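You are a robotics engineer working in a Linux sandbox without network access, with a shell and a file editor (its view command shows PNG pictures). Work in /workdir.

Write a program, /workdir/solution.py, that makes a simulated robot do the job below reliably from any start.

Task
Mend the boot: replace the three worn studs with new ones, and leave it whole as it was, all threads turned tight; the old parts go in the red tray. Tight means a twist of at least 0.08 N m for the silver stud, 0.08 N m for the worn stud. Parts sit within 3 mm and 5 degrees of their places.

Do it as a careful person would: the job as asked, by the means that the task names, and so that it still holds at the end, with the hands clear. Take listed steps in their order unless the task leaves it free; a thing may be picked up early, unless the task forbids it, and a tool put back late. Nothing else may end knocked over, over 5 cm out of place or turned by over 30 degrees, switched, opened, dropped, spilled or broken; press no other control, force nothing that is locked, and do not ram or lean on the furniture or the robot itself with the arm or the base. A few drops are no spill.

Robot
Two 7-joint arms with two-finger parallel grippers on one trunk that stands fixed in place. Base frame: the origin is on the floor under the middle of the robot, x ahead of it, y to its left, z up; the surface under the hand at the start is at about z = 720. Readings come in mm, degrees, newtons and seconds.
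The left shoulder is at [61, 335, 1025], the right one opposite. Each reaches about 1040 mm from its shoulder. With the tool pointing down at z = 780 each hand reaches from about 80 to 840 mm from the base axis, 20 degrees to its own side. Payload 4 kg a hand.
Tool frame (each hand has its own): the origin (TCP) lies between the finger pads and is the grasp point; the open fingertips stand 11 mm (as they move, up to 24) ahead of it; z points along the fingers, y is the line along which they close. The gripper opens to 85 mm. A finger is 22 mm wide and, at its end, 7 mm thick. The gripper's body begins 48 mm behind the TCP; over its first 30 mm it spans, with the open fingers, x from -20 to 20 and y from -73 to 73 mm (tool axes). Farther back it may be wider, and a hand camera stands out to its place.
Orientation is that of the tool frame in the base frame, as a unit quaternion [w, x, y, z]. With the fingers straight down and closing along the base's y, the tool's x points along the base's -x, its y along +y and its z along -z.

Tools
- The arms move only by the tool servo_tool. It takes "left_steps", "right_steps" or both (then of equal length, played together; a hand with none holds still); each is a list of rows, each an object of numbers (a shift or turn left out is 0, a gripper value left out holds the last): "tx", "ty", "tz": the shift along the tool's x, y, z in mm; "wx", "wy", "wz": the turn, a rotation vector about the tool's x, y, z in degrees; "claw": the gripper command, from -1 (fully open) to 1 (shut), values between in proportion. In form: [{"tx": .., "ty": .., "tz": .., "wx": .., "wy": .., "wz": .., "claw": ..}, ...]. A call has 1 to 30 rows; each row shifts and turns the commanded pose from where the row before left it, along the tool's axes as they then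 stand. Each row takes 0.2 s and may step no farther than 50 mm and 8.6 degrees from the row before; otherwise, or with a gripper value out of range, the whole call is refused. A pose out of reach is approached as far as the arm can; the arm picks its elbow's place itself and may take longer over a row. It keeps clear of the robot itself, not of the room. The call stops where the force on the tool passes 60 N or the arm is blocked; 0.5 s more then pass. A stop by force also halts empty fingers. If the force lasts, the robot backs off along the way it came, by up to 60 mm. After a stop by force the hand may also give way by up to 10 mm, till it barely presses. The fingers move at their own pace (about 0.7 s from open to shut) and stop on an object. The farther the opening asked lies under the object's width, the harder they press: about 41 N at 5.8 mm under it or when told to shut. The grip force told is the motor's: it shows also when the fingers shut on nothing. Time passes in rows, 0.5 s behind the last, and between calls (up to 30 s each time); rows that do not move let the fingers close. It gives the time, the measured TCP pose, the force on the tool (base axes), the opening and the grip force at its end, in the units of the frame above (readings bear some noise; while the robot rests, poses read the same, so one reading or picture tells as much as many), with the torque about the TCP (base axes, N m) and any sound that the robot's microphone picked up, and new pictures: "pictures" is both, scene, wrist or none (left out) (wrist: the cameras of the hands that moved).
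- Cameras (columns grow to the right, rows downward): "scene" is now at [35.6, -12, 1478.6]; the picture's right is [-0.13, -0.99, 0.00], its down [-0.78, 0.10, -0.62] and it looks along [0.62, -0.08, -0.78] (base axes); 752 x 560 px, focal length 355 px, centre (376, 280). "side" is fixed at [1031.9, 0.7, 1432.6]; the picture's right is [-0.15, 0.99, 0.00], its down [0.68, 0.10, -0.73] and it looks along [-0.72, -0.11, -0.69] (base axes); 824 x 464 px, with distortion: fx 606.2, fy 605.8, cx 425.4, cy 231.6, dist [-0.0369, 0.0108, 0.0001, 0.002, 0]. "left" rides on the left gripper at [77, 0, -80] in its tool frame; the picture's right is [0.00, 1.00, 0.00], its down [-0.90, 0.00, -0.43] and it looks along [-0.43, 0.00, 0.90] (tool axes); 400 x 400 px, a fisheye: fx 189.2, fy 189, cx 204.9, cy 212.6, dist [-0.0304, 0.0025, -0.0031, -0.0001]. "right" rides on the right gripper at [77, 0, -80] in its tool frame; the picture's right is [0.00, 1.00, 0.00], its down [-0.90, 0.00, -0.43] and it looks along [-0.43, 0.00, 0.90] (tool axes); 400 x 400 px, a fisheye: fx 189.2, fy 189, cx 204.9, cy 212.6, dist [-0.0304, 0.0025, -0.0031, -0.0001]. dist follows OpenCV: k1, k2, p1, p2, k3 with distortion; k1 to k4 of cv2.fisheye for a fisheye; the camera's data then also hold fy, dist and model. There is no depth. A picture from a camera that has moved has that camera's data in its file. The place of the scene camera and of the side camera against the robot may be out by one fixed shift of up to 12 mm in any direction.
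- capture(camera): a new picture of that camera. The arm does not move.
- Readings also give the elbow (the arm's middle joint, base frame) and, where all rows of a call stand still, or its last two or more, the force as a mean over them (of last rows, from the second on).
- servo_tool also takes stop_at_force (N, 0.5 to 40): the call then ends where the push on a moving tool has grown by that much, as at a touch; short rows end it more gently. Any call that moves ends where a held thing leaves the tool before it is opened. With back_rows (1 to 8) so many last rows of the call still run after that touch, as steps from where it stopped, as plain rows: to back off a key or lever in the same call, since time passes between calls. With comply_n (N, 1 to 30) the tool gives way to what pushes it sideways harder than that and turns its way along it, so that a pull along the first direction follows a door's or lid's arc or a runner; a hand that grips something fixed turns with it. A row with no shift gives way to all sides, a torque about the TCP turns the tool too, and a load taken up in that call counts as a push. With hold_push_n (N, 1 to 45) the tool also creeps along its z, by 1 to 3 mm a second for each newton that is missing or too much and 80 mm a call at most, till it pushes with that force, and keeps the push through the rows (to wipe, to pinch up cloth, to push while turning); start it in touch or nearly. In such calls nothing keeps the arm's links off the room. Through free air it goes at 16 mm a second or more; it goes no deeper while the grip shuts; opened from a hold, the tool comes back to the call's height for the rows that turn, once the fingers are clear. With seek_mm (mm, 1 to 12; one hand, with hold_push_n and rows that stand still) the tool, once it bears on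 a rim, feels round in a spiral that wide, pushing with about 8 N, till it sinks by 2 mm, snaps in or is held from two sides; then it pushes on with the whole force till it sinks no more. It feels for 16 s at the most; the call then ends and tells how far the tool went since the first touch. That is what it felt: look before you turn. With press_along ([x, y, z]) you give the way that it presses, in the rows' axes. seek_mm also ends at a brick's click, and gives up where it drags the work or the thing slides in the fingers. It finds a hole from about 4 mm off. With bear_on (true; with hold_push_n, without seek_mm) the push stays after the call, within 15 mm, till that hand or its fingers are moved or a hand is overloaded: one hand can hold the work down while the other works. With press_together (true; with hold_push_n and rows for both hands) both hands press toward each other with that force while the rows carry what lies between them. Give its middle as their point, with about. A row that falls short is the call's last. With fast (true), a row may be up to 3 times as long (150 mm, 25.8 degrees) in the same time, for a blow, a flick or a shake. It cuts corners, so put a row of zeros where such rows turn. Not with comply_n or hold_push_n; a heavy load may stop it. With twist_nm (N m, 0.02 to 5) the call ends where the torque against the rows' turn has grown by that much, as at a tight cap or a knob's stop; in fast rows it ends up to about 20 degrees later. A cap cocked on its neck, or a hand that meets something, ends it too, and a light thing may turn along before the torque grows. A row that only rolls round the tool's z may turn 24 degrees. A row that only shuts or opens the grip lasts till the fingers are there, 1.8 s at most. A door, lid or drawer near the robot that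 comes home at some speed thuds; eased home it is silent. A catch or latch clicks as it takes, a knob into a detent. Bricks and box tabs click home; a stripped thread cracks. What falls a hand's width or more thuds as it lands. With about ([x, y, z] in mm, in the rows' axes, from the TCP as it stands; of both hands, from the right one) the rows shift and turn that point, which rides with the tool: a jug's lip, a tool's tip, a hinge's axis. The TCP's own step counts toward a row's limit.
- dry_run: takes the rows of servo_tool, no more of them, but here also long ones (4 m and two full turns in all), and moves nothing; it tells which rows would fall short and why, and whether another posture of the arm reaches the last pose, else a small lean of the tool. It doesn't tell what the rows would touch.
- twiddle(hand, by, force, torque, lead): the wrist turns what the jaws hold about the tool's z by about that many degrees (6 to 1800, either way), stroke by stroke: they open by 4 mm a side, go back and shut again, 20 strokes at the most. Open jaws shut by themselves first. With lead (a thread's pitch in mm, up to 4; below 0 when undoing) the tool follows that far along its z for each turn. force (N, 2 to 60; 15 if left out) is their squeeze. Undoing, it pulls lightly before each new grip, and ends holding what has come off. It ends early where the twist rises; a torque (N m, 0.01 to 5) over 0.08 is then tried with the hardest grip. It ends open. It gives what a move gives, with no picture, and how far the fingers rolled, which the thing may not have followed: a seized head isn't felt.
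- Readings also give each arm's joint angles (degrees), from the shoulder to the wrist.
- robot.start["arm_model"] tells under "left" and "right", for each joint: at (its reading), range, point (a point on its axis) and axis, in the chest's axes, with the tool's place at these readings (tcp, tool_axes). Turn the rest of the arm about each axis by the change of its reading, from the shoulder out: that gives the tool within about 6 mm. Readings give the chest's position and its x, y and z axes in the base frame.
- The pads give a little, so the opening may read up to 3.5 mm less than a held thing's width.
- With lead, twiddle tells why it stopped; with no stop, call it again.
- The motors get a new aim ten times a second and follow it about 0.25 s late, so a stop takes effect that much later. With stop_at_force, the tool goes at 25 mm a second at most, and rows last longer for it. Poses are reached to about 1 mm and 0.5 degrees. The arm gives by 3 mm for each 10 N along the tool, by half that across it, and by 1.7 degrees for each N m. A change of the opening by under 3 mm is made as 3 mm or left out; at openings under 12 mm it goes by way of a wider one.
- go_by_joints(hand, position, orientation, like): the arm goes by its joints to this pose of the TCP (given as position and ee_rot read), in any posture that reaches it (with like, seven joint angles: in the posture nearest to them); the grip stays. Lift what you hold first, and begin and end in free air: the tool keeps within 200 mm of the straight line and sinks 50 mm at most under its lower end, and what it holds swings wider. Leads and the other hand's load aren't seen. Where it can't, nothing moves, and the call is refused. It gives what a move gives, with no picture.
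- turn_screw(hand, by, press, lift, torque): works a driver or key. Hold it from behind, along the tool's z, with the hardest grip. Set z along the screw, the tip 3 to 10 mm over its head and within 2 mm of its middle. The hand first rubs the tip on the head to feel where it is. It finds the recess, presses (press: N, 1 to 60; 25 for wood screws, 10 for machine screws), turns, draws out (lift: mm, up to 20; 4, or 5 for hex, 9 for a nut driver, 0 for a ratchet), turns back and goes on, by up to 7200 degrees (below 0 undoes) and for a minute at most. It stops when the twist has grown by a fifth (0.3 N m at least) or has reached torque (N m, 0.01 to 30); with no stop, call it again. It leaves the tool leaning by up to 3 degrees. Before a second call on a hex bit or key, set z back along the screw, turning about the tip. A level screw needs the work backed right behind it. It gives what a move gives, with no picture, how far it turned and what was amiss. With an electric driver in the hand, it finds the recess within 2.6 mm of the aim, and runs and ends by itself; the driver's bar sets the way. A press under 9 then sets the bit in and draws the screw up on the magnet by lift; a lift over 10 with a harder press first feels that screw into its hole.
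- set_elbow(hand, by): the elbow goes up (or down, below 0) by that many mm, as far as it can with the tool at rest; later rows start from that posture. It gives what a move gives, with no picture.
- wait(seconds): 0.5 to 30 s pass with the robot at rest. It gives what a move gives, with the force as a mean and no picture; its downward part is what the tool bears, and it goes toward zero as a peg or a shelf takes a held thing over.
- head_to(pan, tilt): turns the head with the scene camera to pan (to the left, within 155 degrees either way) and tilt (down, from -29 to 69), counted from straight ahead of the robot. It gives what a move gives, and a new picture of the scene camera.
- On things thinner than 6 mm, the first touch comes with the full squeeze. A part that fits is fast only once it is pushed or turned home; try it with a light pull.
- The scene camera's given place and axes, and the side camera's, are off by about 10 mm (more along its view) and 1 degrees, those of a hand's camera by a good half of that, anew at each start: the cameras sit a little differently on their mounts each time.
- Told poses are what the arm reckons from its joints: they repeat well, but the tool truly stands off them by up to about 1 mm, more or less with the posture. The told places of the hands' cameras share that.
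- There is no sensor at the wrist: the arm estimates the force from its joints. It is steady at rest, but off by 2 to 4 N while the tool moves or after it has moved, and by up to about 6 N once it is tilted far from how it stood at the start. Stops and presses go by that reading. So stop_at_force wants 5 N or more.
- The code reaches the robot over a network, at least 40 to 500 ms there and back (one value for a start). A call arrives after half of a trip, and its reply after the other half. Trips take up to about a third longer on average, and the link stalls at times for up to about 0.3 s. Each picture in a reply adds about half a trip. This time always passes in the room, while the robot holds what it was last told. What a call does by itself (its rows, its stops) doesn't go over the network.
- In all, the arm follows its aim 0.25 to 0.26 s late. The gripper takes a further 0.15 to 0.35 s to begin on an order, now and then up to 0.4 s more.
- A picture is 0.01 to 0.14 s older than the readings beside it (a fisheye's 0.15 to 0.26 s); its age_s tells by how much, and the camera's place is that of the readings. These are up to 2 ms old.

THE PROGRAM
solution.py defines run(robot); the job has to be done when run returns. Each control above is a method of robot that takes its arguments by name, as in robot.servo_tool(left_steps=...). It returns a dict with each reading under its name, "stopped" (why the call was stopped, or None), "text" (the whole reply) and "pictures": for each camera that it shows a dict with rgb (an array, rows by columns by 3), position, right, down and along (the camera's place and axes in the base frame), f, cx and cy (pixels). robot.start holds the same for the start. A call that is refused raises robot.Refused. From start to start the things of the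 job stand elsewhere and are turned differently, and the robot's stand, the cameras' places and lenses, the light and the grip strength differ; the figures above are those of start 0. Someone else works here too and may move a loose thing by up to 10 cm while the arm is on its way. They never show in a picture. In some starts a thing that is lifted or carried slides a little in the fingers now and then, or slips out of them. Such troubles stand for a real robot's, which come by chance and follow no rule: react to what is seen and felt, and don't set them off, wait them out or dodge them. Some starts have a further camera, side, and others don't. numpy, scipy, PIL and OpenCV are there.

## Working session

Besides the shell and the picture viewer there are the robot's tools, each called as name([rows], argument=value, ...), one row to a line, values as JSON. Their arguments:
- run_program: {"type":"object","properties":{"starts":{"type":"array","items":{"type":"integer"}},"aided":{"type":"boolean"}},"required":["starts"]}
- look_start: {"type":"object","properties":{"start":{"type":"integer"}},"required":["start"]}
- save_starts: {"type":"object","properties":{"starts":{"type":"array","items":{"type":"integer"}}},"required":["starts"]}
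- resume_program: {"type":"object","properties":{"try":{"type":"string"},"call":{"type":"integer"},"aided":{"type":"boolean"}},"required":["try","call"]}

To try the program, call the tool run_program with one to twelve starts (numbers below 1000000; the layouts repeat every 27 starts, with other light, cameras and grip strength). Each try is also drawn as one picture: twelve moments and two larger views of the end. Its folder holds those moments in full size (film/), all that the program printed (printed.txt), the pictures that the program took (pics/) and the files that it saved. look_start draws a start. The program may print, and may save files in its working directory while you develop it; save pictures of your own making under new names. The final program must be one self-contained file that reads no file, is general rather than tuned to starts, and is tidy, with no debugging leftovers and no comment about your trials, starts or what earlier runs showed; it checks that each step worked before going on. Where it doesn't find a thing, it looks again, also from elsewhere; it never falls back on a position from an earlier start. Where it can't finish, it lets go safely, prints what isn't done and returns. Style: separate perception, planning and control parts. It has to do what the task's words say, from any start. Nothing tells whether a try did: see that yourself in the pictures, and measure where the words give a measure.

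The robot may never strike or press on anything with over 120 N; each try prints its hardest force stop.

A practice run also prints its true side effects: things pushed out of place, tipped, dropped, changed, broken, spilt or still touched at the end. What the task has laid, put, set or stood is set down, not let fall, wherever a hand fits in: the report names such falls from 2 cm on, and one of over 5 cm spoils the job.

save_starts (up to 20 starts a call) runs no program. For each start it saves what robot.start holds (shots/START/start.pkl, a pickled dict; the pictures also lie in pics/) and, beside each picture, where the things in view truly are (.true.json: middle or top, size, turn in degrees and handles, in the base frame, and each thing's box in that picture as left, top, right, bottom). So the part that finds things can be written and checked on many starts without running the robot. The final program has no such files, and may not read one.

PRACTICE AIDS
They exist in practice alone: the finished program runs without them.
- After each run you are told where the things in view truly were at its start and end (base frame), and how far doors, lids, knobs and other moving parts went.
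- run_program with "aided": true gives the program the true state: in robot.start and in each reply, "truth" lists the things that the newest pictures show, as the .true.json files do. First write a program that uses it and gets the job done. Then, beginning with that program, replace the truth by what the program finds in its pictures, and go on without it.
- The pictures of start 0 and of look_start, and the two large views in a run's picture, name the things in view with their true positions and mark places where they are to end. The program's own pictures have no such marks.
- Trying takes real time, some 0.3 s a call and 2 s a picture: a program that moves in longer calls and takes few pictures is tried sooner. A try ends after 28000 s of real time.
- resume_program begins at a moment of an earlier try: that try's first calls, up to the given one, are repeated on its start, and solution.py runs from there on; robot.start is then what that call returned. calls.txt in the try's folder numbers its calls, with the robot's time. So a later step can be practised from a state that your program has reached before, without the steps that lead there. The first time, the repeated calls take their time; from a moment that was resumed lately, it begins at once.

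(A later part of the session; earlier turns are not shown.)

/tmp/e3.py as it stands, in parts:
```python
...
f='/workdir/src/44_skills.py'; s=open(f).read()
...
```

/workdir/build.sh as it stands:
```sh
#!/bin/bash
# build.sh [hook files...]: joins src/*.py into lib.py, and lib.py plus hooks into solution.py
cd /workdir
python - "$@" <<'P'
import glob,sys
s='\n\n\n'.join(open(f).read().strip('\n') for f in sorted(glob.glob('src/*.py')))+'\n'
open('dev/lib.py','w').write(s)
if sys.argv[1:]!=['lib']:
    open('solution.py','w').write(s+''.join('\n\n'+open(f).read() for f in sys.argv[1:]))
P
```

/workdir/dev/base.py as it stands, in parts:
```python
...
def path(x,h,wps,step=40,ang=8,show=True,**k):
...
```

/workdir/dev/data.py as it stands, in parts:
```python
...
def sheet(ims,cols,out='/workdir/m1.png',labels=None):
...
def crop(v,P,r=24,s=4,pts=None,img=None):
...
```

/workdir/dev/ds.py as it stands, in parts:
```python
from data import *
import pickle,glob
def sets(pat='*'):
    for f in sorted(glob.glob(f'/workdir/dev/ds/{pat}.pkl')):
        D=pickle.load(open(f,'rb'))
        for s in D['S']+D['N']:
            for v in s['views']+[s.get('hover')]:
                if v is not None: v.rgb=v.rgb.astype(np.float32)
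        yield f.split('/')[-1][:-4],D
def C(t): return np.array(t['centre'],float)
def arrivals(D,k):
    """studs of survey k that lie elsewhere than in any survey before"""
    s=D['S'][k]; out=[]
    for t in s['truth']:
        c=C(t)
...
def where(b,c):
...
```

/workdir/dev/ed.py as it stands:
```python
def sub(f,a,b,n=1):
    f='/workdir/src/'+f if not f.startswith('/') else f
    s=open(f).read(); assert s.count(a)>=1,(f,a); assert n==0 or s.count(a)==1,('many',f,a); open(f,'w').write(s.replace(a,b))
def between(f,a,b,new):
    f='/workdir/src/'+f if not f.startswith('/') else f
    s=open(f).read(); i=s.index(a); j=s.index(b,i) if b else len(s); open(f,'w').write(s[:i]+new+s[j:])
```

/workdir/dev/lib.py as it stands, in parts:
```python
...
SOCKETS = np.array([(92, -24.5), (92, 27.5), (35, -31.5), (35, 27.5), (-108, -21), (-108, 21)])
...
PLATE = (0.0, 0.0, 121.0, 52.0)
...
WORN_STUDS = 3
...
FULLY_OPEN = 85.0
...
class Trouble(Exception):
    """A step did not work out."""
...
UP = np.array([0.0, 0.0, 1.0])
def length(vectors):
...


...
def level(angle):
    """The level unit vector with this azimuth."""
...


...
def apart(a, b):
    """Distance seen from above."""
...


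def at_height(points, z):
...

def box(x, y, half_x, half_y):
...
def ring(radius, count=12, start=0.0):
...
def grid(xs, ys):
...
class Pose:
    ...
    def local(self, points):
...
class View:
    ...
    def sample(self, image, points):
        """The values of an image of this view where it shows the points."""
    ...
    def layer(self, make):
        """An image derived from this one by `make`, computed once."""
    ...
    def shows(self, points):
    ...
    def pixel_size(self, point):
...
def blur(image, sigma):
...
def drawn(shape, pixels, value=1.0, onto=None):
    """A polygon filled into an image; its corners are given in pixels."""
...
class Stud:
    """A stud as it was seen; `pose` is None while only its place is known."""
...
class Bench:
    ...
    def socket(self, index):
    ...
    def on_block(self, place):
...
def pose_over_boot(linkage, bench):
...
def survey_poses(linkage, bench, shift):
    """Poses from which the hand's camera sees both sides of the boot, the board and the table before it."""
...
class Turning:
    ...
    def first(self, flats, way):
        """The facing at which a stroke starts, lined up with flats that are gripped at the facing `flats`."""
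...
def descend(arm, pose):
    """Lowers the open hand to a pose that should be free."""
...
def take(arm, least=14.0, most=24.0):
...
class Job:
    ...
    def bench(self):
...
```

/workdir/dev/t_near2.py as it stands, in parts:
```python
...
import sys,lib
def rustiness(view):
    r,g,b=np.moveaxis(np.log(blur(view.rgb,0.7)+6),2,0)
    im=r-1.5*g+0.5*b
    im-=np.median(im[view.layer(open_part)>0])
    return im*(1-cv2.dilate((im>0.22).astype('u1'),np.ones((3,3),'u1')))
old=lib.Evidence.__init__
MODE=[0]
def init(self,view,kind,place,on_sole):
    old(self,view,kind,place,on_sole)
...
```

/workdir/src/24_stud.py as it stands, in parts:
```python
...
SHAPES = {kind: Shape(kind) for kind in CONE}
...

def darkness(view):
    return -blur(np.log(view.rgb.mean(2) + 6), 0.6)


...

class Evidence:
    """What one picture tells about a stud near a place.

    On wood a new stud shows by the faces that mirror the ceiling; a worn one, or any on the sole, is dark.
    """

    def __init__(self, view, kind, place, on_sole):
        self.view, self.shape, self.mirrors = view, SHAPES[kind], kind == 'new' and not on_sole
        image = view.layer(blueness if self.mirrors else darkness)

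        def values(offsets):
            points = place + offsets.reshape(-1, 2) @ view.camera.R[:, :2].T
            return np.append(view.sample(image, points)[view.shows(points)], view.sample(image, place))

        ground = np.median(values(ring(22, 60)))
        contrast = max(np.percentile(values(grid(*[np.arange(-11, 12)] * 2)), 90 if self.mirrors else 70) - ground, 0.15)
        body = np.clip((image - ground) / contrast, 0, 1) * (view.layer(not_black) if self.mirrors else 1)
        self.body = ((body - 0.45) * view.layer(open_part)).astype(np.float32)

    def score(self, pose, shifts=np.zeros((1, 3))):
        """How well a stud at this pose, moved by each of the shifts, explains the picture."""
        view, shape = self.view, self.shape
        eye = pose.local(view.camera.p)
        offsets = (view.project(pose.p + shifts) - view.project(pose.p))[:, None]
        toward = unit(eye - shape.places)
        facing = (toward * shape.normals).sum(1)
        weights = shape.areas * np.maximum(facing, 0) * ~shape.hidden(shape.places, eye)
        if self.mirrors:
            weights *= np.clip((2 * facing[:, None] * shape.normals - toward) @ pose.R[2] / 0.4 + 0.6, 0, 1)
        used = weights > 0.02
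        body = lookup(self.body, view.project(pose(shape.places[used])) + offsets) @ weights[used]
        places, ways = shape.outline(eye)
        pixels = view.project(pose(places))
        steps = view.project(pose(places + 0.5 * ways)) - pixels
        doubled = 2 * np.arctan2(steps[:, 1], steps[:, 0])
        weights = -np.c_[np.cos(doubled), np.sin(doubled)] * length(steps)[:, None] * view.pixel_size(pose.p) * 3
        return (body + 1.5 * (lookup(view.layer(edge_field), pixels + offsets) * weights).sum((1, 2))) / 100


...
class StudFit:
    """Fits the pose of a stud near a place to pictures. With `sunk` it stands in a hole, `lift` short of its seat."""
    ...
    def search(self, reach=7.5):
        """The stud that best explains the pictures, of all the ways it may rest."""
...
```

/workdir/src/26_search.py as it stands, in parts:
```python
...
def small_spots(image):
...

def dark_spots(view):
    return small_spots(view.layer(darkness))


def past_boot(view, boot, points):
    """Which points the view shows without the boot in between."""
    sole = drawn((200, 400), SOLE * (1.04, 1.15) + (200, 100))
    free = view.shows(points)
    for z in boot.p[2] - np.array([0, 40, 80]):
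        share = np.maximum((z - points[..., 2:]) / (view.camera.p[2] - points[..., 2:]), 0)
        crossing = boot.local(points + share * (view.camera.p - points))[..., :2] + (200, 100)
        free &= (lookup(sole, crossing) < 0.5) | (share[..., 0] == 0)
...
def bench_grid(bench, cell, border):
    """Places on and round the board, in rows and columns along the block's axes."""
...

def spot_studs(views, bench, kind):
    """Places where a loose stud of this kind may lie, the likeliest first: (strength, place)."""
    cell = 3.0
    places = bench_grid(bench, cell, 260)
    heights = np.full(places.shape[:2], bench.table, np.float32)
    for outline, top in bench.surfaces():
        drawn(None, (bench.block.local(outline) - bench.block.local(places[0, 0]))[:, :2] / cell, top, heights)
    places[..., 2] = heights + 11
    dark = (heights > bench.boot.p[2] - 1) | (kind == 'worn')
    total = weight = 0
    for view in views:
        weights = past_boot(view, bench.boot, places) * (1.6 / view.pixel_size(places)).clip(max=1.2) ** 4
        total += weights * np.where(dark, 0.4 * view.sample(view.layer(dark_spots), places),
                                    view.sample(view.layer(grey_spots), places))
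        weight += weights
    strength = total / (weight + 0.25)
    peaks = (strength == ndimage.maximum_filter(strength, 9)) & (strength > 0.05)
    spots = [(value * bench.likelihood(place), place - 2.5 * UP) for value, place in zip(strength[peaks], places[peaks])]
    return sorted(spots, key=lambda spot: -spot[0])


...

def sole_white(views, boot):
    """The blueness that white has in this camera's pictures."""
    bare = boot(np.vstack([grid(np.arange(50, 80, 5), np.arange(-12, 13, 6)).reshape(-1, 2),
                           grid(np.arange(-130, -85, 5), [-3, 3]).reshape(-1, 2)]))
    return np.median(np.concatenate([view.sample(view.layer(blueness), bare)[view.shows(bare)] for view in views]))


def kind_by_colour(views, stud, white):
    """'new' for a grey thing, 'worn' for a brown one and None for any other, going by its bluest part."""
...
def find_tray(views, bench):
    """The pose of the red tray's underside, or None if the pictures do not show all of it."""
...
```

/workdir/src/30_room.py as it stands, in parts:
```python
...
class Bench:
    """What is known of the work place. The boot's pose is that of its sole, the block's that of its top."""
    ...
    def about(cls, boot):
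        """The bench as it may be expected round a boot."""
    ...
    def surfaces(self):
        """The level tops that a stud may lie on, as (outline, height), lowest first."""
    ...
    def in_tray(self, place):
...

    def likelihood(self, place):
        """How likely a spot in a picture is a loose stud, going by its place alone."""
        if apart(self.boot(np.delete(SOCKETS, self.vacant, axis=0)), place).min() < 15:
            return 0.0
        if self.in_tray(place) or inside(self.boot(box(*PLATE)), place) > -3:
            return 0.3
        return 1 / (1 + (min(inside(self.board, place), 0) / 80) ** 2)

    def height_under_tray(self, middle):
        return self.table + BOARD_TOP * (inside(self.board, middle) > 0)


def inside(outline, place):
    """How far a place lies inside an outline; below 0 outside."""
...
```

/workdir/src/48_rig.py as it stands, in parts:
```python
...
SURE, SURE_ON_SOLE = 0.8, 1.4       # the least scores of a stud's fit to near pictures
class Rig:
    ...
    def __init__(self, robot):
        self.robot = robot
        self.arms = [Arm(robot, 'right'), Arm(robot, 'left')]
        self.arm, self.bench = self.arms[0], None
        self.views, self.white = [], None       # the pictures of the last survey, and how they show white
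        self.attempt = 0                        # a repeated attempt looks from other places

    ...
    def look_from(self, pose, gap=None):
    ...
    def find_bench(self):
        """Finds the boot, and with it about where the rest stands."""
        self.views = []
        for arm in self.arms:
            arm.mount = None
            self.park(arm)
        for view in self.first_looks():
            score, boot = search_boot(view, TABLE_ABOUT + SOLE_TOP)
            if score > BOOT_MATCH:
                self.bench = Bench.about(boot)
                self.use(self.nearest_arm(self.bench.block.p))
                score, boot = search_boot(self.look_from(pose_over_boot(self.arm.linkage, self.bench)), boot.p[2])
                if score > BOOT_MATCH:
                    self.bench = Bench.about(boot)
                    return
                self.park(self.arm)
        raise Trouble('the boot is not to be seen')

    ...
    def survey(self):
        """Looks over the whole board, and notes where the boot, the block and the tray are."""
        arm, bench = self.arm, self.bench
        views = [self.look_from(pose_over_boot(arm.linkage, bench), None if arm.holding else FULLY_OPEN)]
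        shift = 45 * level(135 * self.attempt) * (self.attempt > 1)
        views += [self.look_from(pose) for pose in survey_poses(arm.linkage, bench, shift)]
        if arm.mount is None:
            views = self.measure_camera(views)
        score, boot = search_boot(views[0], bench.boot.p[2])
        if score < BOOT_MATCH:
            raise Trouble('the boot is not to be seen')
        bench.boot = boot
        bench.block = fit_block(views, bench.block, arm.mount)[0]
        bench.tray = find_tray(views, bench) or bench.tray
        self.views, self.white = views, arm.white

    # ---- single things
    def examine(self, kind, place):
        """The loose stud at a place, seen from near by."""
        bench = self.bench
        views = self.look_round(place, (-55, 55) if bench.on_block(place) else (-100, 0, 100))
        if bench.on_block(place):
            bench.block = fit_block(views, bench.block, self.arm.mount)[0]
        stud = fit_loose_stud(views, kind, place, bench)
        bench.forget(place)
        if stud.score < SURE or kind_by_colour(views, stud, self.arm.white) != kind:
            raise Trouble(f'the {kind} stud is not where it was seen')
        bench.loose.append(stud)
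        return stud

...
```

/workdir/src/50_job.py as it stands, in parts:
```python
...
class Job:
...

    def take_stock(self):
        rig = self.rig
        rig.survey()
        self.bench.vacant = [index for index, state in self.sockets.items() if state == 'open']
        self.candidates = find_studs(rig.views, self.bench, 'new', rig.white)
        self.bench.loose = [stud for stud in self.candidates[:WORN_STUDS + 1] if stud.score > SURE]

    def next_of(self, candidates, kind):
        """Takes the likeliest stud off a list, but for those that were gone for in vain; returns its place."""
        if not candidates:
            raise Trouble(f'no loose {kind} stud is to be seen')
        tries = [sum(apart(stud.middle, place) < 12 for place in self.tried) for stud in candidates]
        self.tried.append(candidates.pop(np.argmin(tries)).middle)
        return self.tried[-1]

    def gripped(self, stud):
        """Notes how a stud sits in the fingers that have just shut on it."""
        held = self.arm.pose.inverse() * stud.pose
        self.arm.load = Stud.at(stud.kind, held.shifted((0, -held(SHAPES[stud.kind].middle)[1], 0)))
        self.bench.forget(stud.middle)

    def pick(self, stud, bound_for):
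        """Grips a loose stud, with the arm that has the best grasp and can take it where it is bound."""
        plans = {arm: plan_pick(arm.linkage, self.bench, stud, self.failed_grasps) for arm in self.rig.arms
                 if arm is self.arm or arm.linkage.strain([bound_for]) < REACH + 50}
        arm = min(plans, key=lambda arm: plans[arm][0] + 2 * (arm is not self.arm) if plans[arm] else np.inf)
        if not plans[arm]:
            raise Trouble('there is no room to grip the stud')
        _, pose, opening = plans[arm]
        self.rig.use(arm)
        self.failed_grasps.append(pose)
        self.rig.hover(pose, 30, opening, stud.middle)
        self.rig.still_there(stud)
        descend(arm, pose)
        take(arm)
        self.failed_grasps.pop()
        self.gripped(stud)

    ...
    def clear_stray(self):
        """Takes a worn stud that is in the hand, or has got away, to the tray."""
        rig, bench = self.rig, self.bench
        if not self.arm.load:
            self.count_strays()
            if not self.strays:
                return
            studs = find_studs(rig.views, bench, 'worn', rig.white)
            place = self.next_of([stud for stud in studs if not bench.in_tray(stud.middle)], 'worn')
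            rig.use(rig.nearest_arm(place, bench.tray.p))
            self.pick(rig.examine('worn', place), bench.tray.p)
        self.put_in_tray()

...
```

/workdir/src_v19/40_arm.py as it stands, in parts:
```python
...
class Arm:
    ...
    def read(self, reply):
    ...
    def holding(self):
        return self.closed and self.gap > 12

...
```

```bash
cd /workdir && for s in 26 37 83 32; do echo "== $s"; grep -B7 -m1 "ended Trouble('there is no room for the hand at the next" runs/021_start$s/trace.txt | cut -c1-230; done; for s in 28 83 61 26 37; do echo "== slip $s"; grep -B6 -m1 "ended Trouble('the stud slipped" runs/021_start$s/trace.txt | cut -c1-230; done
```

```text
== 26
  . servo r 2  t 263.2 [507.7, 84.2, 757.8] F [0.1, 1.2, 2.8] Mz 0.13 g 33.2 J [30, 61, -28, 67, 28, 58, 30]  
  . servo r 2  t 264.2 [507.7, 85.6, 758.0] F [0.7, 0.9, 1.0] Mz 0.16 g 33.2 J [30, 61, -28, 67, 28, 58, 30]  
  . servo r 2  t 265.1 [508.1, 85.3, 754.0] F [0.2, -0.3, 1.2] Mz 0.18 g 33.2 J [30, 61, -27, 68, 28, 57, 30]  
  . servo r 1  t 266.5 [508.0, 84.8, 753.8] F [-0.2, 0.8, 1.0] Mz 0.27 g 16.8 J [30, 61, -27, 68, 29, 57, 30]  
  = held grip (array([ 0.2, -0.1, 15.8]), 176) thought (array([ 0.2, -0. , 15.8]), 180)
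  . servo r 2  t 267.5 [507.9, 84.7, 784.2] F [-1.4, 2.0, 0.4] Mz 0.31 g 16.8 J [30, 59, -28, 67, 28, 60, 30]  
  = plan_turning (20, -21, 99)
## worn ended Trouble('there is no room for the hand at the next pose')
== 37
  . servo r 2  t 593.8 [376.2, 21.4, 748.1] F [0.9, 0.1, 1.0] Mz 0.16 g 30.8 J [44, 46, -6, 101, 8, 33, -35]  
  . servo r 2  t 595.2 [376.0, 20.9, 748.5] F [0.6, 0.4, 0.3] Mz 0.16 g 30.8 J [44, 46, -6, 101, 8, 33, -35]  
  . servo r 2  t 596.5 [376.5, 21.2, 745.7] F [0.3, -0.5, 0.7] Mz 0.12 g 30.8 J [43, 46, -7, 101, 8, 34, -34]  
  . servo r 1  t 598.4 [376.4, 21.1, 745.8] F [0.4, -0.6, 1.0] Mz 0.11 g 16.8 J [43, 46, -7, 101, 8, 34, -34]  
  = held grip (array([-0.3,  0. , 16.8]), 180) thought (array([-0.3,  0. , 16.6]), 180)
  . servo r 3  t 600.6 [376.3, 20.8, 775.9] F [1.1, -0.2, -1.1] Mz -0.2 g 16.8 J [43, 43, -7, 100, 8, 38, -34]  
  = plan_turning (20, -24, 96)
## worn ended Trouble('there is no room for the hand at the next pose')
== 83
  . servo r 2  t 279.5 [597.7, 80.3, 762.3] F [-4.0, -0.9, 8.6] Mz -0.07 g 36.4 J [24, 62, -37, 75, 64, 48, 107]  
  . servo r 2  t 280.6 [597.7, 80.3, 762.2] F [-4.6, -0.5, 10.9] Mz -0.08 g 36.4 J [24, 62, -37, 75, 64, 47, 107]  
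  . servo r 2  t 281.6 [598.0, 80.7, 762.1] F [-7.8, -1.7, 15.8] Mz -0.36 g 36.8 J [24, 62, -37, 74, 63, 48, 108]  
  . servo r 1  t 283.0 [599.6, 75.4, 764.7] F [-7.4, -10.7, 21.2] Mz 0.01 g 15.5 J [24, 62, -37, 75, 63, 48, 108]  
  = held grip (array([ 3.2,  1.6, 28.3]), 20) thought (array([ 3.3,  0. , 27.3]), 33)
  . servo r 3  t 284.4 [598.6, 79.1, 782.8] F [1.6, 0.4, 0.1] Mz 0.08 g 0.0 J [23, 61, -39, 74, 61, 50, 110] stopped in row 3 (right hand): the held thing left the tool; the commanded pose is now the measured one 
  = plan_turning (20, -24, 96)
## worn ended Trouble('there is no room for the hand at the next pose')
== 32
  . servo l 7 {'stop_at_force': 14} t 962.7 [594.5, -97.9, 759.7] F [-1.0, -1.2, 1.9] Mz 0.05 g 35.9 J [33, 61, -25, 69, 50, 48, 103]  
  . servo l 2  t 963.8 [594.4, -98.0, 759.2] F [-1.1, -1.1, 0.5] Mz 0.04 g 35.9 J [33, 61, -25, 69, 50, 48, 103]  
  . servo l 2  t 964.8 [594.6, -97.8, 759.1] F [-1.0, -1.6, -0.2] Mz 0.1 g 35.9 J [33, 62, -25, 69, 51, 48, 104]  
  . servo l 2  t 965.8 [595.0, -97.3, 756.2] F [-1.2, -0.7, -0.1] Mz 0.14 g 35.9 J [33, 62, -25, 69, 51, 48, 103]  
  . servo l 1  t 967.2 [595.0, -97.3, 756.4] F [-1.5, -0.9, 0.1] Mz 0.14 g 22.1 J [33, 62, -25, 69, 51, 48, 103]  
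  = held grip (array([ 3.8, -0.7, 19.3]), 92) thought (array([ 3.7,  0. , 19.1]), 94)
  = plan_turning (20, -91, 29)
## new ended Trouble('there is no room for the hand at the next pose')
== slip 28
  . servo r 2  t 1078.7 [574.1, 119.0, 756.2] F [-0.3, 0.8, 0.7] Mz 0.09 g 33.6 J [28, 71, -43, 50, 48, 68, 116]  
  . servo r 1  t 1080.2 [574.1, 118.8, 756.2] F [-0.6, 0.2, 0.9] Mz 0.13 g 18.8 J [28, 71, -43, 50, 48, 68, 116]  
  = held grip (array([ 5.5,  0.1, 15.8]), 180) thought (array([ 5.5, -0. , 15.8]), 180)
  . servo r 3  t 1081.7 [573.9, 119.4, 786.2] F [0.7, 0.2, 1.1] Mz 0.02 g 18.8 J [29, 69, -43, 49, 46, 71, 117]  
  = plan_turning (0, -128, 172)
  . servo r 19  t 1085.6 [540.4, -214.1, 827.2] F [-0.4, 0.1, 1.5] Mz -0.01 g 0.0 J [-7, 44, -34, 93, 30, 52, 66] stopped in row 15 (right hand): the held thing left the tool; the commanded pose is now the measured one 
## new ended Trouble('the stud slipped out of the fingers')
== slip 83
  . servo r 2  t 948.8 [454.5, -192.7, 759.3] F [-0.7, -0.6, -0.5] Mz -0.04 g 33.6 J [14, 42, -5, 107, 4, 35, -22]  
  . servo r 2  t 949.8 [454.6, -192.6, 754.8] F [-2.0, 1.9, 1.6] Mz -0.02 g 33.6 J [14, 43, -5, 107, 4, 35, -22]  
  . servo r 1  t 951.2 [454.8, -193.4, 755.5] F [-2.1, 2.0, 0.0] Mz -0.03 g 19.6 J [14, 43, -6, 107, 4, 35, -21]  
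  = held grip (array([ 6.6, -0.3, 16. ]), 114) thought (array([ 6.8,  0. , 16.3]), 111)
  = plan_turning (20, -24, 96)
  . servo r 21  t 954.5 [500.5, -177.5, 791.1] F [-0.5, 1.9, -0.8] Mz -0.11 g 0.0 J [5, 44, -21, 98, 20, 44, 24] stopped in row 11 (right hand): the held thing left the tool; the commanded pose is now the measured one 
## new ended Trouble('the stud slipped out of the fingers')
== slip 61
  . servo r 2  t 1014.1 [738.4, -336.1, 757.3] F [-2.3, 0.9, 1.0] Mz 0.07 g 33.6 J [-6, 69, -15, 44, 16, 69, -8]  
  . servo r 2  t 1015.1 [737.5, -336.2, 754.2] F [-2.7, 1.6, 0.9] Mz 0.1 g 33.6 J [-6, 68, -16, 46, 16, 68, -8]  
  . servo r 1  t 1016.2 [737.5, -336.2, 754.1] F [-2.8, 1.9, 0.7] Mz 0.1 g 19.2 J [-6, 68, -16, 46, 16, 68, -8]  
  = held grip (array([-0.5, -0.1, 16.1]), 92) thought (array([-1.2,  0. , 16.8]), 88)
  = plan_turning (20, -45, 75)
  . servo r 21  t 1019.8 [584.3, -320.7, 830.1] F [-3.1, 2.2, 0.6] Mz 0.14 g 0.0 J [-18, 47, -34, 87, 30, 55, 47] stopped in row 14 (right hand): the held thing left the tool; the commanded pose is now the measured one 
## new ended Trouble('the stud slipped out of the fingers')
== slip 26
  = empty_socket False
  = fit_seated_stud worn [6.943e+02 7.000e-01 8.560e+02] h30 t0 s2.41
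  = plan_turning (20, -32, 88)
>> reach_stud 1
  . servo r 8  t 280.9 [689.8, 0.9, 909.9] F [-1.8, 2.5, 3.3] Mz -0.08 g 25.2 J [26, 51, -14, 58, 26, 58, -45]  
!! reach_stud the stud slipped out of the fingers
## worn ended Trouble('the stud slipped out of the fingers')
== slip 37
  = empty_socket False
  = fit_seated_stud worn [689.6 -52.4 856.2] h28 t0 s2.47
  = plan_turning (0, -126, 174)
>> reach_stud 1
  . servo r 29  t 623.0 [689.7, -52.2, 906.6] F [1.6, 0.3, -0.3] Mz 0.15 g 25.7 J [28, 63, 18, 28, -15, 90, -141]  
!! reach_stud the stud slipped out of the fingers
## worn ended Trouble('the stud slipped out of the fingers')
```

```bash
cd /workdir && cp -r src src_v21 && python - <<'E'
import sys; sys.path.insert(0,'dev')
from ed import *
sub('24_stud.py','''def darkness(view):''','''def rustiness(view):
    """About 0 on wood, steel and white, in light or shade, and 0.1 on a worn stud; plain red counts as 0."""
    image = np.log(blur(view.rgb, 0.7) + 6) @ np.float32([1, -1.5, 0.5])
    image -= np.median(image[view.layer(open_part) > 0])
    return image * (cv2.dilate(image, np.ones((3, 3))) < 0.22)


def darkness(view):''')
between('24_stud.py','class Evidence:','    def score(self','''class Evidence:
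    """What one picture tells about a stud near a place.

    On the sole any stud is dark. Elsewhere a worn one is rusty, and a new one shows by the faces that mirror
    the ceiling.
    """

    def __init__(self, view, kind, place, on_sole):
        self.view, self.shape, self.mirrors = view, SHAPES[kind], kind == 'new' and not on_sole
        feature = darkness if on_sole else blueness if self.mirrors else rustiness
        image = view.layer(feature)

        def values(offsets):
            points = place + offsets.reshape(-1, 2) @ view.camera.R[:, :2].T
            return np.append(view.sample(image, points)[view.shows(points)], view.sample(image, place))

        ground = np.median(values(ring(22, 60)))
        if feature is rustiness:
            ground, contrast = max(ground, 0) + 0.01, 0.05
        else:
            near = values(grid(*[np.arange(-11, 12)] * 2))
            contrast = max(np.percentile(near, 90 if self.mirrors else 70) - ground, 0.15)
        body = np.clip((image - ground) / contrast, 0, 1) * (view.layer(not_black) if self.mirrors else 1)
        self.body = ((body - 0.45) * view.layer(open_part)).astype(np.float32)

''')
sub('26_search.py','''def dark_spots(view):
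    return small_spots(view.layer(darkness))
''','''def dark_spots(view):
    return 0.4 * small_spots(view.layer(darkness))


def rusty_spots(view):
    return 3 * small_spots(view.layer(rustiness).clip(-0.01, 0.12))


def log_colour(view):
    return blur(np.log(view.rgb + 20), 0.7)
''')
between('26_search.py','def spot_studs(','def sole_white(','''def local_median(image):
    return (cv2.medianBlur((image * 200 + 128).clip(0, 255).astype(np.uint8), 21) - np.float32(128)) / 200


def change_since(earlier, view, places, height):
    """How much places `height` above the ground differ from what the nearest earlier picture shows behind them."""
    old = min(earlier, key=lambda old: length(old.camera.p - view.camera.p))
    ground = places + (places - view.camera.p) * height / (view.camera.p[2] - places[..., 2:])
    shown = (view.shows(places) & old.shows(ground))[..., None]
    change = (view.sample(view.layer(log_colour), places) - old.sample(old.layer(log_colour), ground)) * shown
    return (np.abs(change - local_median(change)) * shown - 0.05).max(2).clip(0, 0.2) / 0.2


def spot_studs(views, bench, kind, earlier=()):
    """Places where a loose stud of this kind may lie, the likeliest first: (strength, place).

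    What was not there in the earlier pictures counts for more.
    """
    cell, height = 3.0, 10.0
    places = bench_grid(bench, cell, 260)
    ground = np.full(places.shape[:2], bench.table, np.float32)
    for outline, top in bench.surfaces():
        drawn(None, (bench.block.local(outline) - bench.block.local(places[0, 0]))[:, :2] / cell, top, ground)
    places[..., 2] = ground + height
    weights = [past_boot(view, bench.boot, places) * (1.6 / view.pixel_size(places)).clip(max=1.2) ** 4 for view in views]

    def mean(measure):
        return (sum(weight * measure(view) for view, weight in zip(views, weights)) / (sum(weights) + 0.25)).astype(np.float32)

    def spots(make):
        return mean(lambda view: view.sample(view.layer(make), places))

    strength = spots(rusty_spots) if kind == 'worn' else np.where(ground < bench.boot.p[2] - 1, spots(grey_spots), spots(dark_spots))
    changed = np.zeros_like(strength)
    if earlier:
        changed = blur(mean(lambda view: change_since(earlier, view, places, height)), 1.5)
        changed -= 3 * local_median(changed)
    peaks = (strength == ndimage.maximum_filter(strength, 9)) & (strength > 0.04)
    found = [(value * bench.likelihood(place, change), place - 1.5 * UP)
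             for value, change, place in zip(strength[peaks], changed[peaks], places[peaks])]
    return sorted(found, key=lambda spot: -spot[0])


def find_studs(views, bench, kind, white, earlier=(), count=8):
    """The loose studs of this kind that the pictures may show, the likeliest first."""
    found = []
    for strength, place in spot_studs(views, bench, kind, earlier)[:count]:
        clear = [view for view in views if past_boot(view, bench.boot, place + at_height(ring(10, 6), 0)).all()]
        if clear and strength > 0.02:
            nearest = sorted(clear, key=lambda view: view.pixel_size(place))[:3]
            stud = StudFit(nearest, kind, place, bench).search(4.5)
            if stud.score > 0.5 and kind_by_colour(nearest, stud, white) == kind:
                found.append((strength * min(stud.score, 1.2), stud))
    return [stud for _, stud in sorted(found, key=lambda pair: -pair[0])]


''')
between('30_room.py','    def likelihood(','    def height_under_tray','''    def likelihood(self, place, change):
        """How likely a spot in a picture is a loose stud, going by its place and by how much that has changed."""
        if apart(self.boot(np.delete(SOCKETS, self.vacant, axis=0)), place).min() < 15:
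            return 0.0
        if self.in_tray(place) or inside(self.boot(box(*PLATE)), place) > -3:
            return max(0.3, 2 * change)
        return max(1 / (1 + (min(inside(self.board, place), 0) / 80) ** 2), 2 * change)

''')
E
./build.sh lib && cd dev && cat > t_kind2.py <<'E'
"""rust and blue values of true studs, in near and survey views"""
from ds import *
from collections import defaultdict
R=defaultdict(list)
def vals(views,c,white):
    bl=[];ru=[]
    for view in views:
        points = c + np.vstack([ring(radius) for radius in (2, 3.5, 5, 6)]) @ view.camera.R[:, :2].T
        lit = view.sample(view.layer(not_black), points) > 0.5
        bl.append(np.percentile(view.sample(view.layer(blueness), points[lit] if lit.sum() > 10 else points), 80))
        ru.append(np.median(view.sample(view.layer(rustiness),points)))
    return max(bl)-white,np.mean(ru)
for name,D in sets('02*'):
    for n in D['N']:
        b=D['S'][n['survey']]['bench']; c=C(n['truth'])
        R['near',n['kind'],where(b,c)].append(vals(n['views'],c,D['white']))
    for s in D['S'][::2]:
        b=s['bench']
        for t in s['truth']:
            c=C(t)
            V=sorted([v for v in s['views'] if past_boot(v,b.boot,c+at_height(ring(10,6),0)).all()],key=lambda v:v.pixel_size(c))[:3]
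            if V and 700<c[2]<866: R['far',t['name'][:4],where(b,c)].append(vals(V,c,D['white']))
        for v in s['views']: v.derived={}
for k in sorted(R):
    a=np.array(R[k]); print(k,len(a),'blue',np.percentile(a[:,0],[0,5,50,95,100]).round(2),'rust',np.percentile(a[:,1],[0,5,50,95,100]).round(3))
E
python t_kind2.py
```

```text
('far', 'silv', 'block') 19 blue [-0.04 -0.04 -0.    0.03  0.04] rust [-0.007 -0.002  0.011  0.016  0.016]
('far', 'silv', 'board') 211 blue [-0.06 -0.01  0.03  0.05  0.07] rust [-0.015 -0.009  0.     0.014  0.025]
('far', 'silv', 'plate') 1 blue [0.04 0.04 0.04 0.04 0.04] rust [0.002 0.002 0.002 0.002 0.002]
('far', 'silv', 'sole') 297 blue [-0.01  0.    0.03  0.05  0.06] rust [-0.018 -0.014 -0.007  0.001  0.011]
('far', 'silv', 'table') 26 blue [-0.06 -0.05  0.02  0.04  0.04] rust [-0.009 -0.008 -0.     0.006  0.011]
('far', 'silv', 'tray') 1 blue [0.02 0.02 0.02 0.02 0.02] rust [0.001 0.001 0.001 0.001 0.001]
('far', 'worn', 'board') 44 blue [-0.48 -0.46 -0.36 -0.18 -0.16] rust [0.031 0.041 0.066 0.106 0.117]
('far', 'worn', 'sole') 192 blue [-0.35 -0.33 -0.26 -0.2  -0.16] rust [0.034 0.039 0.05  0.067 0.096]
('far', 'worn', 'table') 10 blue [-0.33 -0.33 -0.29 -0.25 -0.23] rust [0.059 0.062 0.077 0.079 0.08 ]
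('far', 'worn', 'tray') 31 blue [-0.4  -0.35 -0.29 -0.2  -0.2 ] rust [0.012 0.013 0.026 0.063 0.065]
('near', 'new', 'block') 7 blue [0.03 0.03 0.04 0.06 0.06] rust [-0.001 -0.     0.005  0.011  0.012]
('near', 'new', 'board') 11 blue [0.01 0.01 0.05 0.08 0.09] rust [-0.01  -0.008  0.005  0.019  0.022]
('near', 'new', 'sole') 2 blue [0.05 0.05 0.05 0.05 0.05] rust [-0.003 -0.003  0.     0.003  0.004]
('near', 'new', 'table') 1 blue [0.06 0.06 0.06 0.06 0.06] rust [-0.004 -0.004 -0.004 -0.004 -0.004]
('near', 'worn', 'board') 18 blue [-0.44 -0.43 -0.29 -0.2  -0.2 ] rust [0.044 0.044 0.078 0.115 0.115]
('near', 'worn', 'plate') 1 blue [-0.34 -0.34 -0.34 -0.34 -0.34] rust [0.076 0.076 0.076 0.076 0.076]
('near', 'worn', 'sole') 5 blue [-0.33 -0.32 -0.29 -0.22 -0.21] rust [0.038 0.04  0.085 0.087 0.087]
('near', 'worn', 'table') 14 blue [-0.4  -0.39 -0.35 -0.24 -0.17] rust [0.044 0.057 0.078 0.086 0.087]
('near', 'worn', 'tray') 3 blue [-0.38 -0.38 -0.38 -0.37 -0.37] rust [0.076 0.076 0.082 0.088 0.088]
```

```bash
cd /workdir && python - <<'E'
import sys; sys.path.insert(0,'dev')
from ed import *
between('26_search.py','def kind_by_colour(','def find_tray(','''def kind_by_colour(views, stud, white):
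    """'new' for a grey thing, 'worn' for a rusty brown one and None for any other."""
    blues, rusts = [], []
    for view in views:
        points = stud.middle + np.vstack([ring(radius) for radius in (2, 3.5, 5, 6)]) @ view.camera.R[:, :2].T
        lit = view.sample(view.layer(not_black), points) > 0.5
        blues.append(np.percentile(view.sample(view.layer(blueness), points[lit] if lit.sum() > 10 else points), 80))
        rusts.append(np.median(view.sample(view.layer(rustiness), points)))
    blue, rust = max(blues) - white, np.mean(rusts)
    return 'new' if -0.13 < blue < 0.2 and rust < 0.05 else 'worn' if -0.55 < blue < -0.1 and rust > 0.02 else None


''')
E
./build.sh lib && cd dev && cat > t_find.py <<'E'
from ds import *
import sys,time
part=int(sys.argv[1])
for i,(name,D) in enumerate(sets('02*')):
    if i%2!=part: continue
    S=D['S']
    for k in range(1,len(S)):
        G,b=S[k]['views'],S[k]['bench']
        b.vacant=[i for i in range(6) if not any(apart(C(t),b.socket(i))<5 for t in S[k]['truth'])]
        for kind,nm in (('new','silver stud'),('worn','worn stud')):
            A=[t for t in arrivals(D,k) if t['name']==nm and not b.on_block(C(t)) and not (kind=='worn' and b.in_tray(C(t)))]
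            if not A: continue
            t0=time.time(); F=find_studs(G,b,kind,D['white'],S[0]['views'])
            if kind=='worn': F=[s for s in F if not b.in_tray(s.middle)]
            sil=[C(t) for t in S[k]['truth'] if t['name']==nm]
            for t in A:
                c=C(t); hit=[(i,round(float(s.score),2),round(float(apart(s.middle,c)),1)) for i,s in enumerate(F) if length(s.middle-c)<12]
                false=[(i,where(b,s.middle),round(float(s.score),2)) for i,s in enumerate(F) if min(length(s.middle-x) for x in sil)>12]
                if not hit or hit[0][2]>4 or hit[0][1]<0.85 or any(f[0]<hit[0][0] for f in false):
                    print('\n',name[2:3],name[9:],k,kind,where(b,c),t['tilt'],'found',hit,'false',false,[(i,round(float(s),2)) for i,(s,p) in enumerate(spot_studs(G,b,kind,S[0]['views'])) if length(p-c)<12][:1],round(time.time()-t0),flush=True)
                else: print(kind[0]+str(len(false)),end=' ')
        for v in G: v.derived={}
E
time (python t_find.py 0 > l0.txt &  python t_find.py 1 > l1.txt; wait); cat l0.txt l1.txt
```

```text
w0 w0 n0 
 0 17 2 new tray 91 found [(0, 1.3, 4.4)] false [] [(0, 0.76)] 8
w0 n0 w0 
 1 24 2 worn board 0 found [(0, 0.73, 2.4)] false [] [(2, 0.1)] 10
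w0 w0 n0 n0 n0 
 1 26 7 new sole 111 found [] false [] [] 12
w0 
 1 31 2 worn sole 33 found [] false [] [(72, 0.0)] 15
w0 n0 
 1 31 9 new sole 91 found [(2, 1.14, 4.9)] false [] [(6, 0.11)] 13
w0 w0 w0 
 1 37 5 worn sole 180 found [] false [] [(11, 0.05)] 13

 1 37 6 new board 116 found [] false [] [] 13
n0 n0 
 1 37 9 new plate 91 found [] false [] [] 14
n0 w0 w0 
 1 57 5 new table 91 found [(2, 0.9, 4.4)] false [] [(3, 0.16)] 12
n1 w1 w1 w1 w2 n0 w0 n0 w0 
 0 23 1 worn board 0 found [] false [] [] 11
n0 n0 w0 w0 w0 w0 w0 w0 
 1 28 1 worn board 0 found [(0, 0.98, 4.2)] false [] [] 14
w0 w0 w0 w0 w0 w0 n0 n0 n0 n0 w0 n0 w0 w0 w0 w0 w0 n0 w0 
 1 45 2 worn plate 35 found [] false [] [(9, 0.07)] 15
n0 w0 w0 
 1 61 3 worn table 35 found [(0, 0.66, 2.3)] false [] [(0, 0.19)] 13
w0 w0 w0 n1 
 1 61 10 new plate 35 found [] false [] [] 11
w0 w0 n0 n0 
real	8m18.523s
user	13m48.983s
sys	0m3.937s
```

```bash
cd /workdir && python - <<'E'
import sys; sys.path.insert(0,'dev')
from ed import *
sub('26_search.py','''def dark_spots(view):
    return 0.4 * small_spots(view.layer(darkness))''','''def dark_spots(view):
    return small_spots(view.layer(darkness))''')
between('26_search.py','    changed = np.zeros_like(strength)','def sole_white(','''    changed = np.zeros_like(strength)
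    if earlier:
        changed = blur(mean(lambda view: change_since(earlier, view, places, height)), 1.5)
        changed = np.maximum(changed - 3 * local_median(changed), 0)
    strength += 0.06 * changed
    peaks = (strength == ndimage.maximum_filter(strength, 7)) & (strength > 0.04)
    found = [(value * bench.likelihood(place, change), place - 1.5 * UP)
             for value, change, place in zip(strength[peaks], changed[peaks], places[peaks])]
    return sorted(found, key=lambda spot: -spot[0])


def find_studs(views, bench, kind, white, earlier, count=8):
    """The loose studs of this kind that the pictures may show, the likeliest first: (weight, stud)."""
    found = []
    for strength, place in spot_studs(views, bench, kind, earlier)[:count]:
        clear = [view for view in views if past_boot(view, bench.boot, place + at_height(ring(10, 6), 0)).all()]
        stud = Stud(kind, place)
        if clear:
            nearest = sorted(clear, key=lambda view: view.pixel_size(place))[:3]
            fitted = StudFit(nearest, kind, place, bench).search(4.5)
            if fitted.score > 0.5 and kind_by_colour(nearest, fitted, white) == kind:
                stud = fitted
        if strength > 0.02 and not bench.in_socket(stud.middle):
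            found.append((strength * np.clip(stud.score, 0.2, 1.2), stud))
    return sorted(found, key=lambda pair: -pair[0])


''')
between('30_room.py','    def likelihood(','    def height_under_tray','''    def in_socket(self, place):
        return apart(self.boot(np.delete(SOCKETS, self.vacant, axis=0)), place).min() < 12

    def likelihood(self, place, change):
        """How likely a spot in a picture is a loose stud, going by its place and by how much that has changed."""
        if self.in_socket(place):
            return 0.0
        if self.in_tray(place) or inside(self.boot(box(*PLATE)), place) > -3:
            return max(0.2, 2 * change)
        return max(1 / (1 + (min(inside(self.board, place), 0) / 80) ** 2), 2 * change)

''')
sub('48_rig.py','''        self.attempt = 0 ''','''        self.outset, self.first_views = None, []    # the bench as it was expected, and as it was first seen
        self.attempt = 0 ''')
sub('48_rig.py','''        self.views = []
        for arm in self.arms:''','''        self.views = self.first_views = []
        for arm in self.arms:''')
sub('48_rig.py','''                    self.bench = Bench.about(boot)
                    return''','''                    self.bench, self.outset = Bench.about(boot), Bench.about(boot)
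                    return''')
sub('48_rig.py','''        views = [self.look_from(pose_over_boot(arm.linkage, bench), None if arm.holding else FULLY_OPEN)]
        shift = 45 * level(135 * self.attempt) * (self.attempt > 1)
        views += [self.look_from(pose) for pose in survey_poses(arm.linkage, bench, shift)]
        if arm.mount is None:''','''        views = [self.look_from(pose_over_boot(arm.linkage, self.outset), None if arm.holding else FULLY_OPEN)]
        shift = 45 * level(135 * self.attempt) * (self.attempt % 3 == 2)
        views += [self.look_from(pose) for pose in survey_poses(arm.linkage, self.outset, shift)]
        first_views = self.first_views or list(views)
        if arm.mount is None:''')
sub('48_rig.py','''        self.views, self.white = views, arm.white
''','''        self.views, self.first_views, self.white = views, first_views, arm.white

    def candidates(self, kind):
        """The loose studs of this kind that the last survey may show: (weight, stud)."""
        earlier = [] if self.first_views[0] is self.views[0] else self.first_views
        return find_studs(self.views, self.bench, kind, self.white, earlier)
''')
sub('48_rig.py','''        if stud.score < SURE or kind_by_colour(views, stud, self.arm.white) != kind:''','''        if stud.score < SURE or kind_by_colour(views, stud, self.arm.white) != kind or bench.in_socket(stud.middle):''')
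between('50_job.py','    def take_stock(','    def gripped(','''    def take_stock(self):
        self.rig.survey()
        self.bench.vacant = [index for index, state in self.sockets.items() if state == 'open']
        self.candidates = self.rig.candidates('new')
        self.bench.loose = [stud for _, stud in self.candidates[:WORN_STUDS + 1] if stud.score > SURE]

    def next_of(self, candidates, kind):
        """Takes the likeliest stud off a list and returns its place; each vain try there counts against it."""
        if not candidates:
            raise Trouble(f'no loose {kind} stud is to be seen')
        weights = [weight * 0.4 ** sum(apart(stud.middle, place) < 12 for place in self.tried) for weight, stud in candidates]
        self.tried.append(candidates.pop(np.argmax(weights))[1].middle)
        return self.tried[-1]

''')
sub('50_job.py','''            studs = find_studs(rig.views, bench, 'worn', rig.white)
            place = self.next_of([stud for stud in studs if not bench.in_tray(stud.middle)], 'worn')''','''            place = self.next_of([pair for pair in rig.candidates('worn') if not bench.in_tray(pair[1].middle)], 'worn')''')
sub('50_job.py','''        descend(arm, pose)
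        take(arm)
        self.failed_grasps.pop()''','''        descend(arm, pose)
        take(arm, least=11)
        self.failed_grasps.pop()''')
sub('40_arm.py','self.gap > 12','self.gap > 9')
E
./build.sh lib && cd dev && python - <<'E'
s=open('t_find.py').read()
s=s.replace("F=find_studs(G,b,kind,D['white'],S[0]['views'])","FF=find_studs(G,b,kind,D['white'],S[0]['views']); F=[s for w,s in FF]; W={id(s):round(float(w),2) for w,s in FF}")
s=s.replace("hit=[(i,round(float(s.score),2),round(float(apart(s.middle,c)),1))","hit=[(i,round(float(s.score),2),round(float(apart(s.middle,c)),1),W[id(s)])")
s=s.replace("false=[(i,where(b,s.middle),round(float(s.score),2))","false=[(i,where(b,s.middle),round(float(s.score),2),W[id(s)])")
s=s.replace("'false',false,","'false',false[:3],").replace("print(kind[0]+str(len(false)),end=' ')","print(kind[0],hit[0][3],false[0][3] if false else 0,end='; ')")
open('t_find.py','w').write(s)
E
(timeout 570 python t_find.py 0 > l0.txt & timeout 570 python t_find.py 1 > l1.txt; wait); cat l0.txt l1.txt
```

```text
w 0.34 0.02; w 0.2 0.02; n 0.17 0.1; 
 0 17 2 new tray 91 found [(0, 1.3, 4.4, 0.96)] false [(3, 'sole', 0.0, 0.03), (4, 'block', 0.0, 0.02), (5, 'block', 0.0, 0.02)] [(0, 0.8)] 10
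w 0.3 0.03; n 0.32 0.06; w 0.32 0.03; 
 1 24 2 worn board 0 found [(0, 0.73, 2.4, 0.07)] false [(1, 'board', 0.0, 0.02), (2, 'board', 0.0, 0.02), (3, 'board', 0.0, 0.02)] [(2, 0.1)] 11
w 0.44 0.01; w 0.39 0.02; n 0.18 0.17; n 0.38 0.19; n 0.32 0.2; 
 1 26 7 new sole 111 found [(2, 0.65, 8.1, 0.09)] false [(3, 'sole', 0.0, 0.06), (4, 'sole', 0.0, 0.05), (5, 'sole', 0.75, 0.04)] [] 12
w 0.42 0.03; w 0.23 0.03; w 0.46 0.03; n 0.45 0.09; 
 1 31 9 new sole 91 found [(0, 1.14, 4.9, 0.31)] false [(3, 'sole', 0.0, 0.11), (4, 'block', 0.0, 0.03), (5, 'board', 0.0, 0.02)] [(1, 0.27)] 12
w 0.44 0.02; w 0.41 0.02; w 0.52 0.02; 
 1 37 5 worn sole 180 found [] false [(0, 'board', 0.0, 0.02), (1, 'table', 0.0, 0.02), (2, 'board', 0.0, 0.01)] [(25, 0.03)] 13

 1 37 6 new board 116 found [] false [(2, 'sole', 0.0, 0.07), (3, 'sole', 0.0, 0.02), (4, 'sole', 0.0, 0.02)] [] 14
n 0.18 0.07; n 0.3 0.07; 
 1 37 9 new plate 91 found [] false [(2, 'sole', 0.77, 0.06), (3, 'sole', 0.0, 0.02), (4, 'sole', 0.0, 0.02)] [] 13
n 0.37 0.07; w 0.26 0.04; w 0.16 0.03; 
 1 57 5 new table 91 found [(2, 0.9, 4.4, 0.18)] false [(3, 'sole', 0.54, 0.11), (4, 'sole', 0.0, 0.1), (5, 'sole', 0.0, 0.04)] [(4, 0.2)] 12
n 0.83 0.18; w 0.26 0.1; w 0.34 0.09; w 0.19 0.1; 
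 1 83 4 worn board 35 found [(1, 0.83, 1.3, 0.12)] false [(2, 'table', 0.51, 0.06), (3, 'board', 0.52, 0.05), (4, 'board', 0.0, 0.02)] [(1, 0.15)] 12
n 0.25 0.09; w 0.22 0.02; n 0.39 0.1; w 0.35 0.02; 
 0 23 1 worn board 0 found [] false [(0, 'table', 0.0, 0.02), (1, 'table', 0.0, 0.02), (2, 'block', 0.0, 0.02)] [] 12
n 0.97 0.09; n 0.41 0.13; w 0.16 0.03; w 0.35 0.02; w 0.48 0.02; w 0.37 0.02; w 0.45 0.02; w 0.49 0.02; w 0.15 0.02; w 0.46 0.02; w 0.27 0.02; w 0.38 0.02; w 0.17 0.02; w 0.31 0.02; w 0.31 0.02; n 0.37 0.1; n 0.35 0.12; n 0.27 0.12; n 0.32 0.11; w 0.16 0.02; n 0.4 0.12; w 0.43 0.02; w 0.43 0.02; w 0.24 0.02; w 0.42 0.03; w 0.29 0.02; n 0.44 0.12; w 0.3 0.02; 
 1 45 2 worn plate 35 found [] false [(1, 'sole', 0.0, 0.02), (2, 'board', 0.0, 0.02), (3, 'board', 0.0, 0.02)] [(34, 0.04)] 13
n 0.42 0.06; w 0.38 0.02; w 0.58 0.02; 
 1 61 3 worn table 35 found [(0, 0.66, 2.3, 0.17)] false [(1, 'board', 0.0, 0.02), (2, 'board', 0.0, 0.02), (3, 'table', 0.0, 0.02)] [(0, 0.26)] 12
w 0.41 0.02; w 0.41 0.02; w 0.52 0.02; 
 1 61 8 new board 111 found [(1, 1.05, 3.4, 0.29)] false [(0, 'sole', 0.67, 0.3), (4, 'tray', 0.0, 0.06), (5, 'sole', 1.02, 0.06)] [(2, 0.28)] 11

 1 61 10 new plate 35 found [] false [(2, 'sole', 0.0, 0.12), (3, 'tray', 0.0, 0.11), (4, 'sole', 1.01, 0.08)] [] 10
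w 0.28 0.02; w 0.22 0.02; n 0.4 0.02; n 0.3 0.03; 
```

```bash
cd /workdir/dev && cat > t_miss.py <<'E'
from ds import *
ims=[];lab=[]
for nm,k in (('020_start23',1),('021_start24',2),('021_start61',3)):
    for name,D in sets(nm):
        s=D['S'][k]; b=s['bench']
        t=[t for t in arrivals(D,k) if t['name']=='worn stud'][0]; c=C(t)
        print(nm,c,b.boot.local(c).round(),b.block.local(c).round(),b.tray.local(c).round(),[(round(float(s),2),(p-c).round()) for s,p in spot_studs(s['views'],b,'worn',D['S'][0]['views']) if length(p-c)<30])
        V=sorted([v for v in s['views'] if v.shows(c)],key=lambda v:v.pixel_size(c))
        V=(V*6)[:4]
        for v in V: ims.append(crop(v,c,25,3,c[None])); lab.append(f'{nm[9:]} {bool(past_boot(v,b.boot,c[None])[0])} {v.pixel_size(c):.1f}'); ims.append(crop(v,c,25,3,img=v.layer(rustiness)*2000+50)); lab.append('')
sheet(ims,8,labels=lab)
E
python t_miss.py
```

```text
020_start23 [452. -15. 738.] [  -1. -214. -114.] [-149.  -64.   -3.] [-66. -61.   9.] [(0.1, array([ -9.,  -1., -10.]))]
021_start24 [ 661. -440.  738.] [  -2.  -71. -114.] [-154.   73.   -3.] [-16. 118.   9.] [(0.1, array([-1.,  3., -1.])), (0.06, array([-12.,  24.,  -1.]))]
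021_start61 [320.  20. 728.] [-136. -394. -124.] [-285. -244.  -13.] [-33. 243.  -1.] [(0.26, array([ 3., -2.,  0.]))]
```

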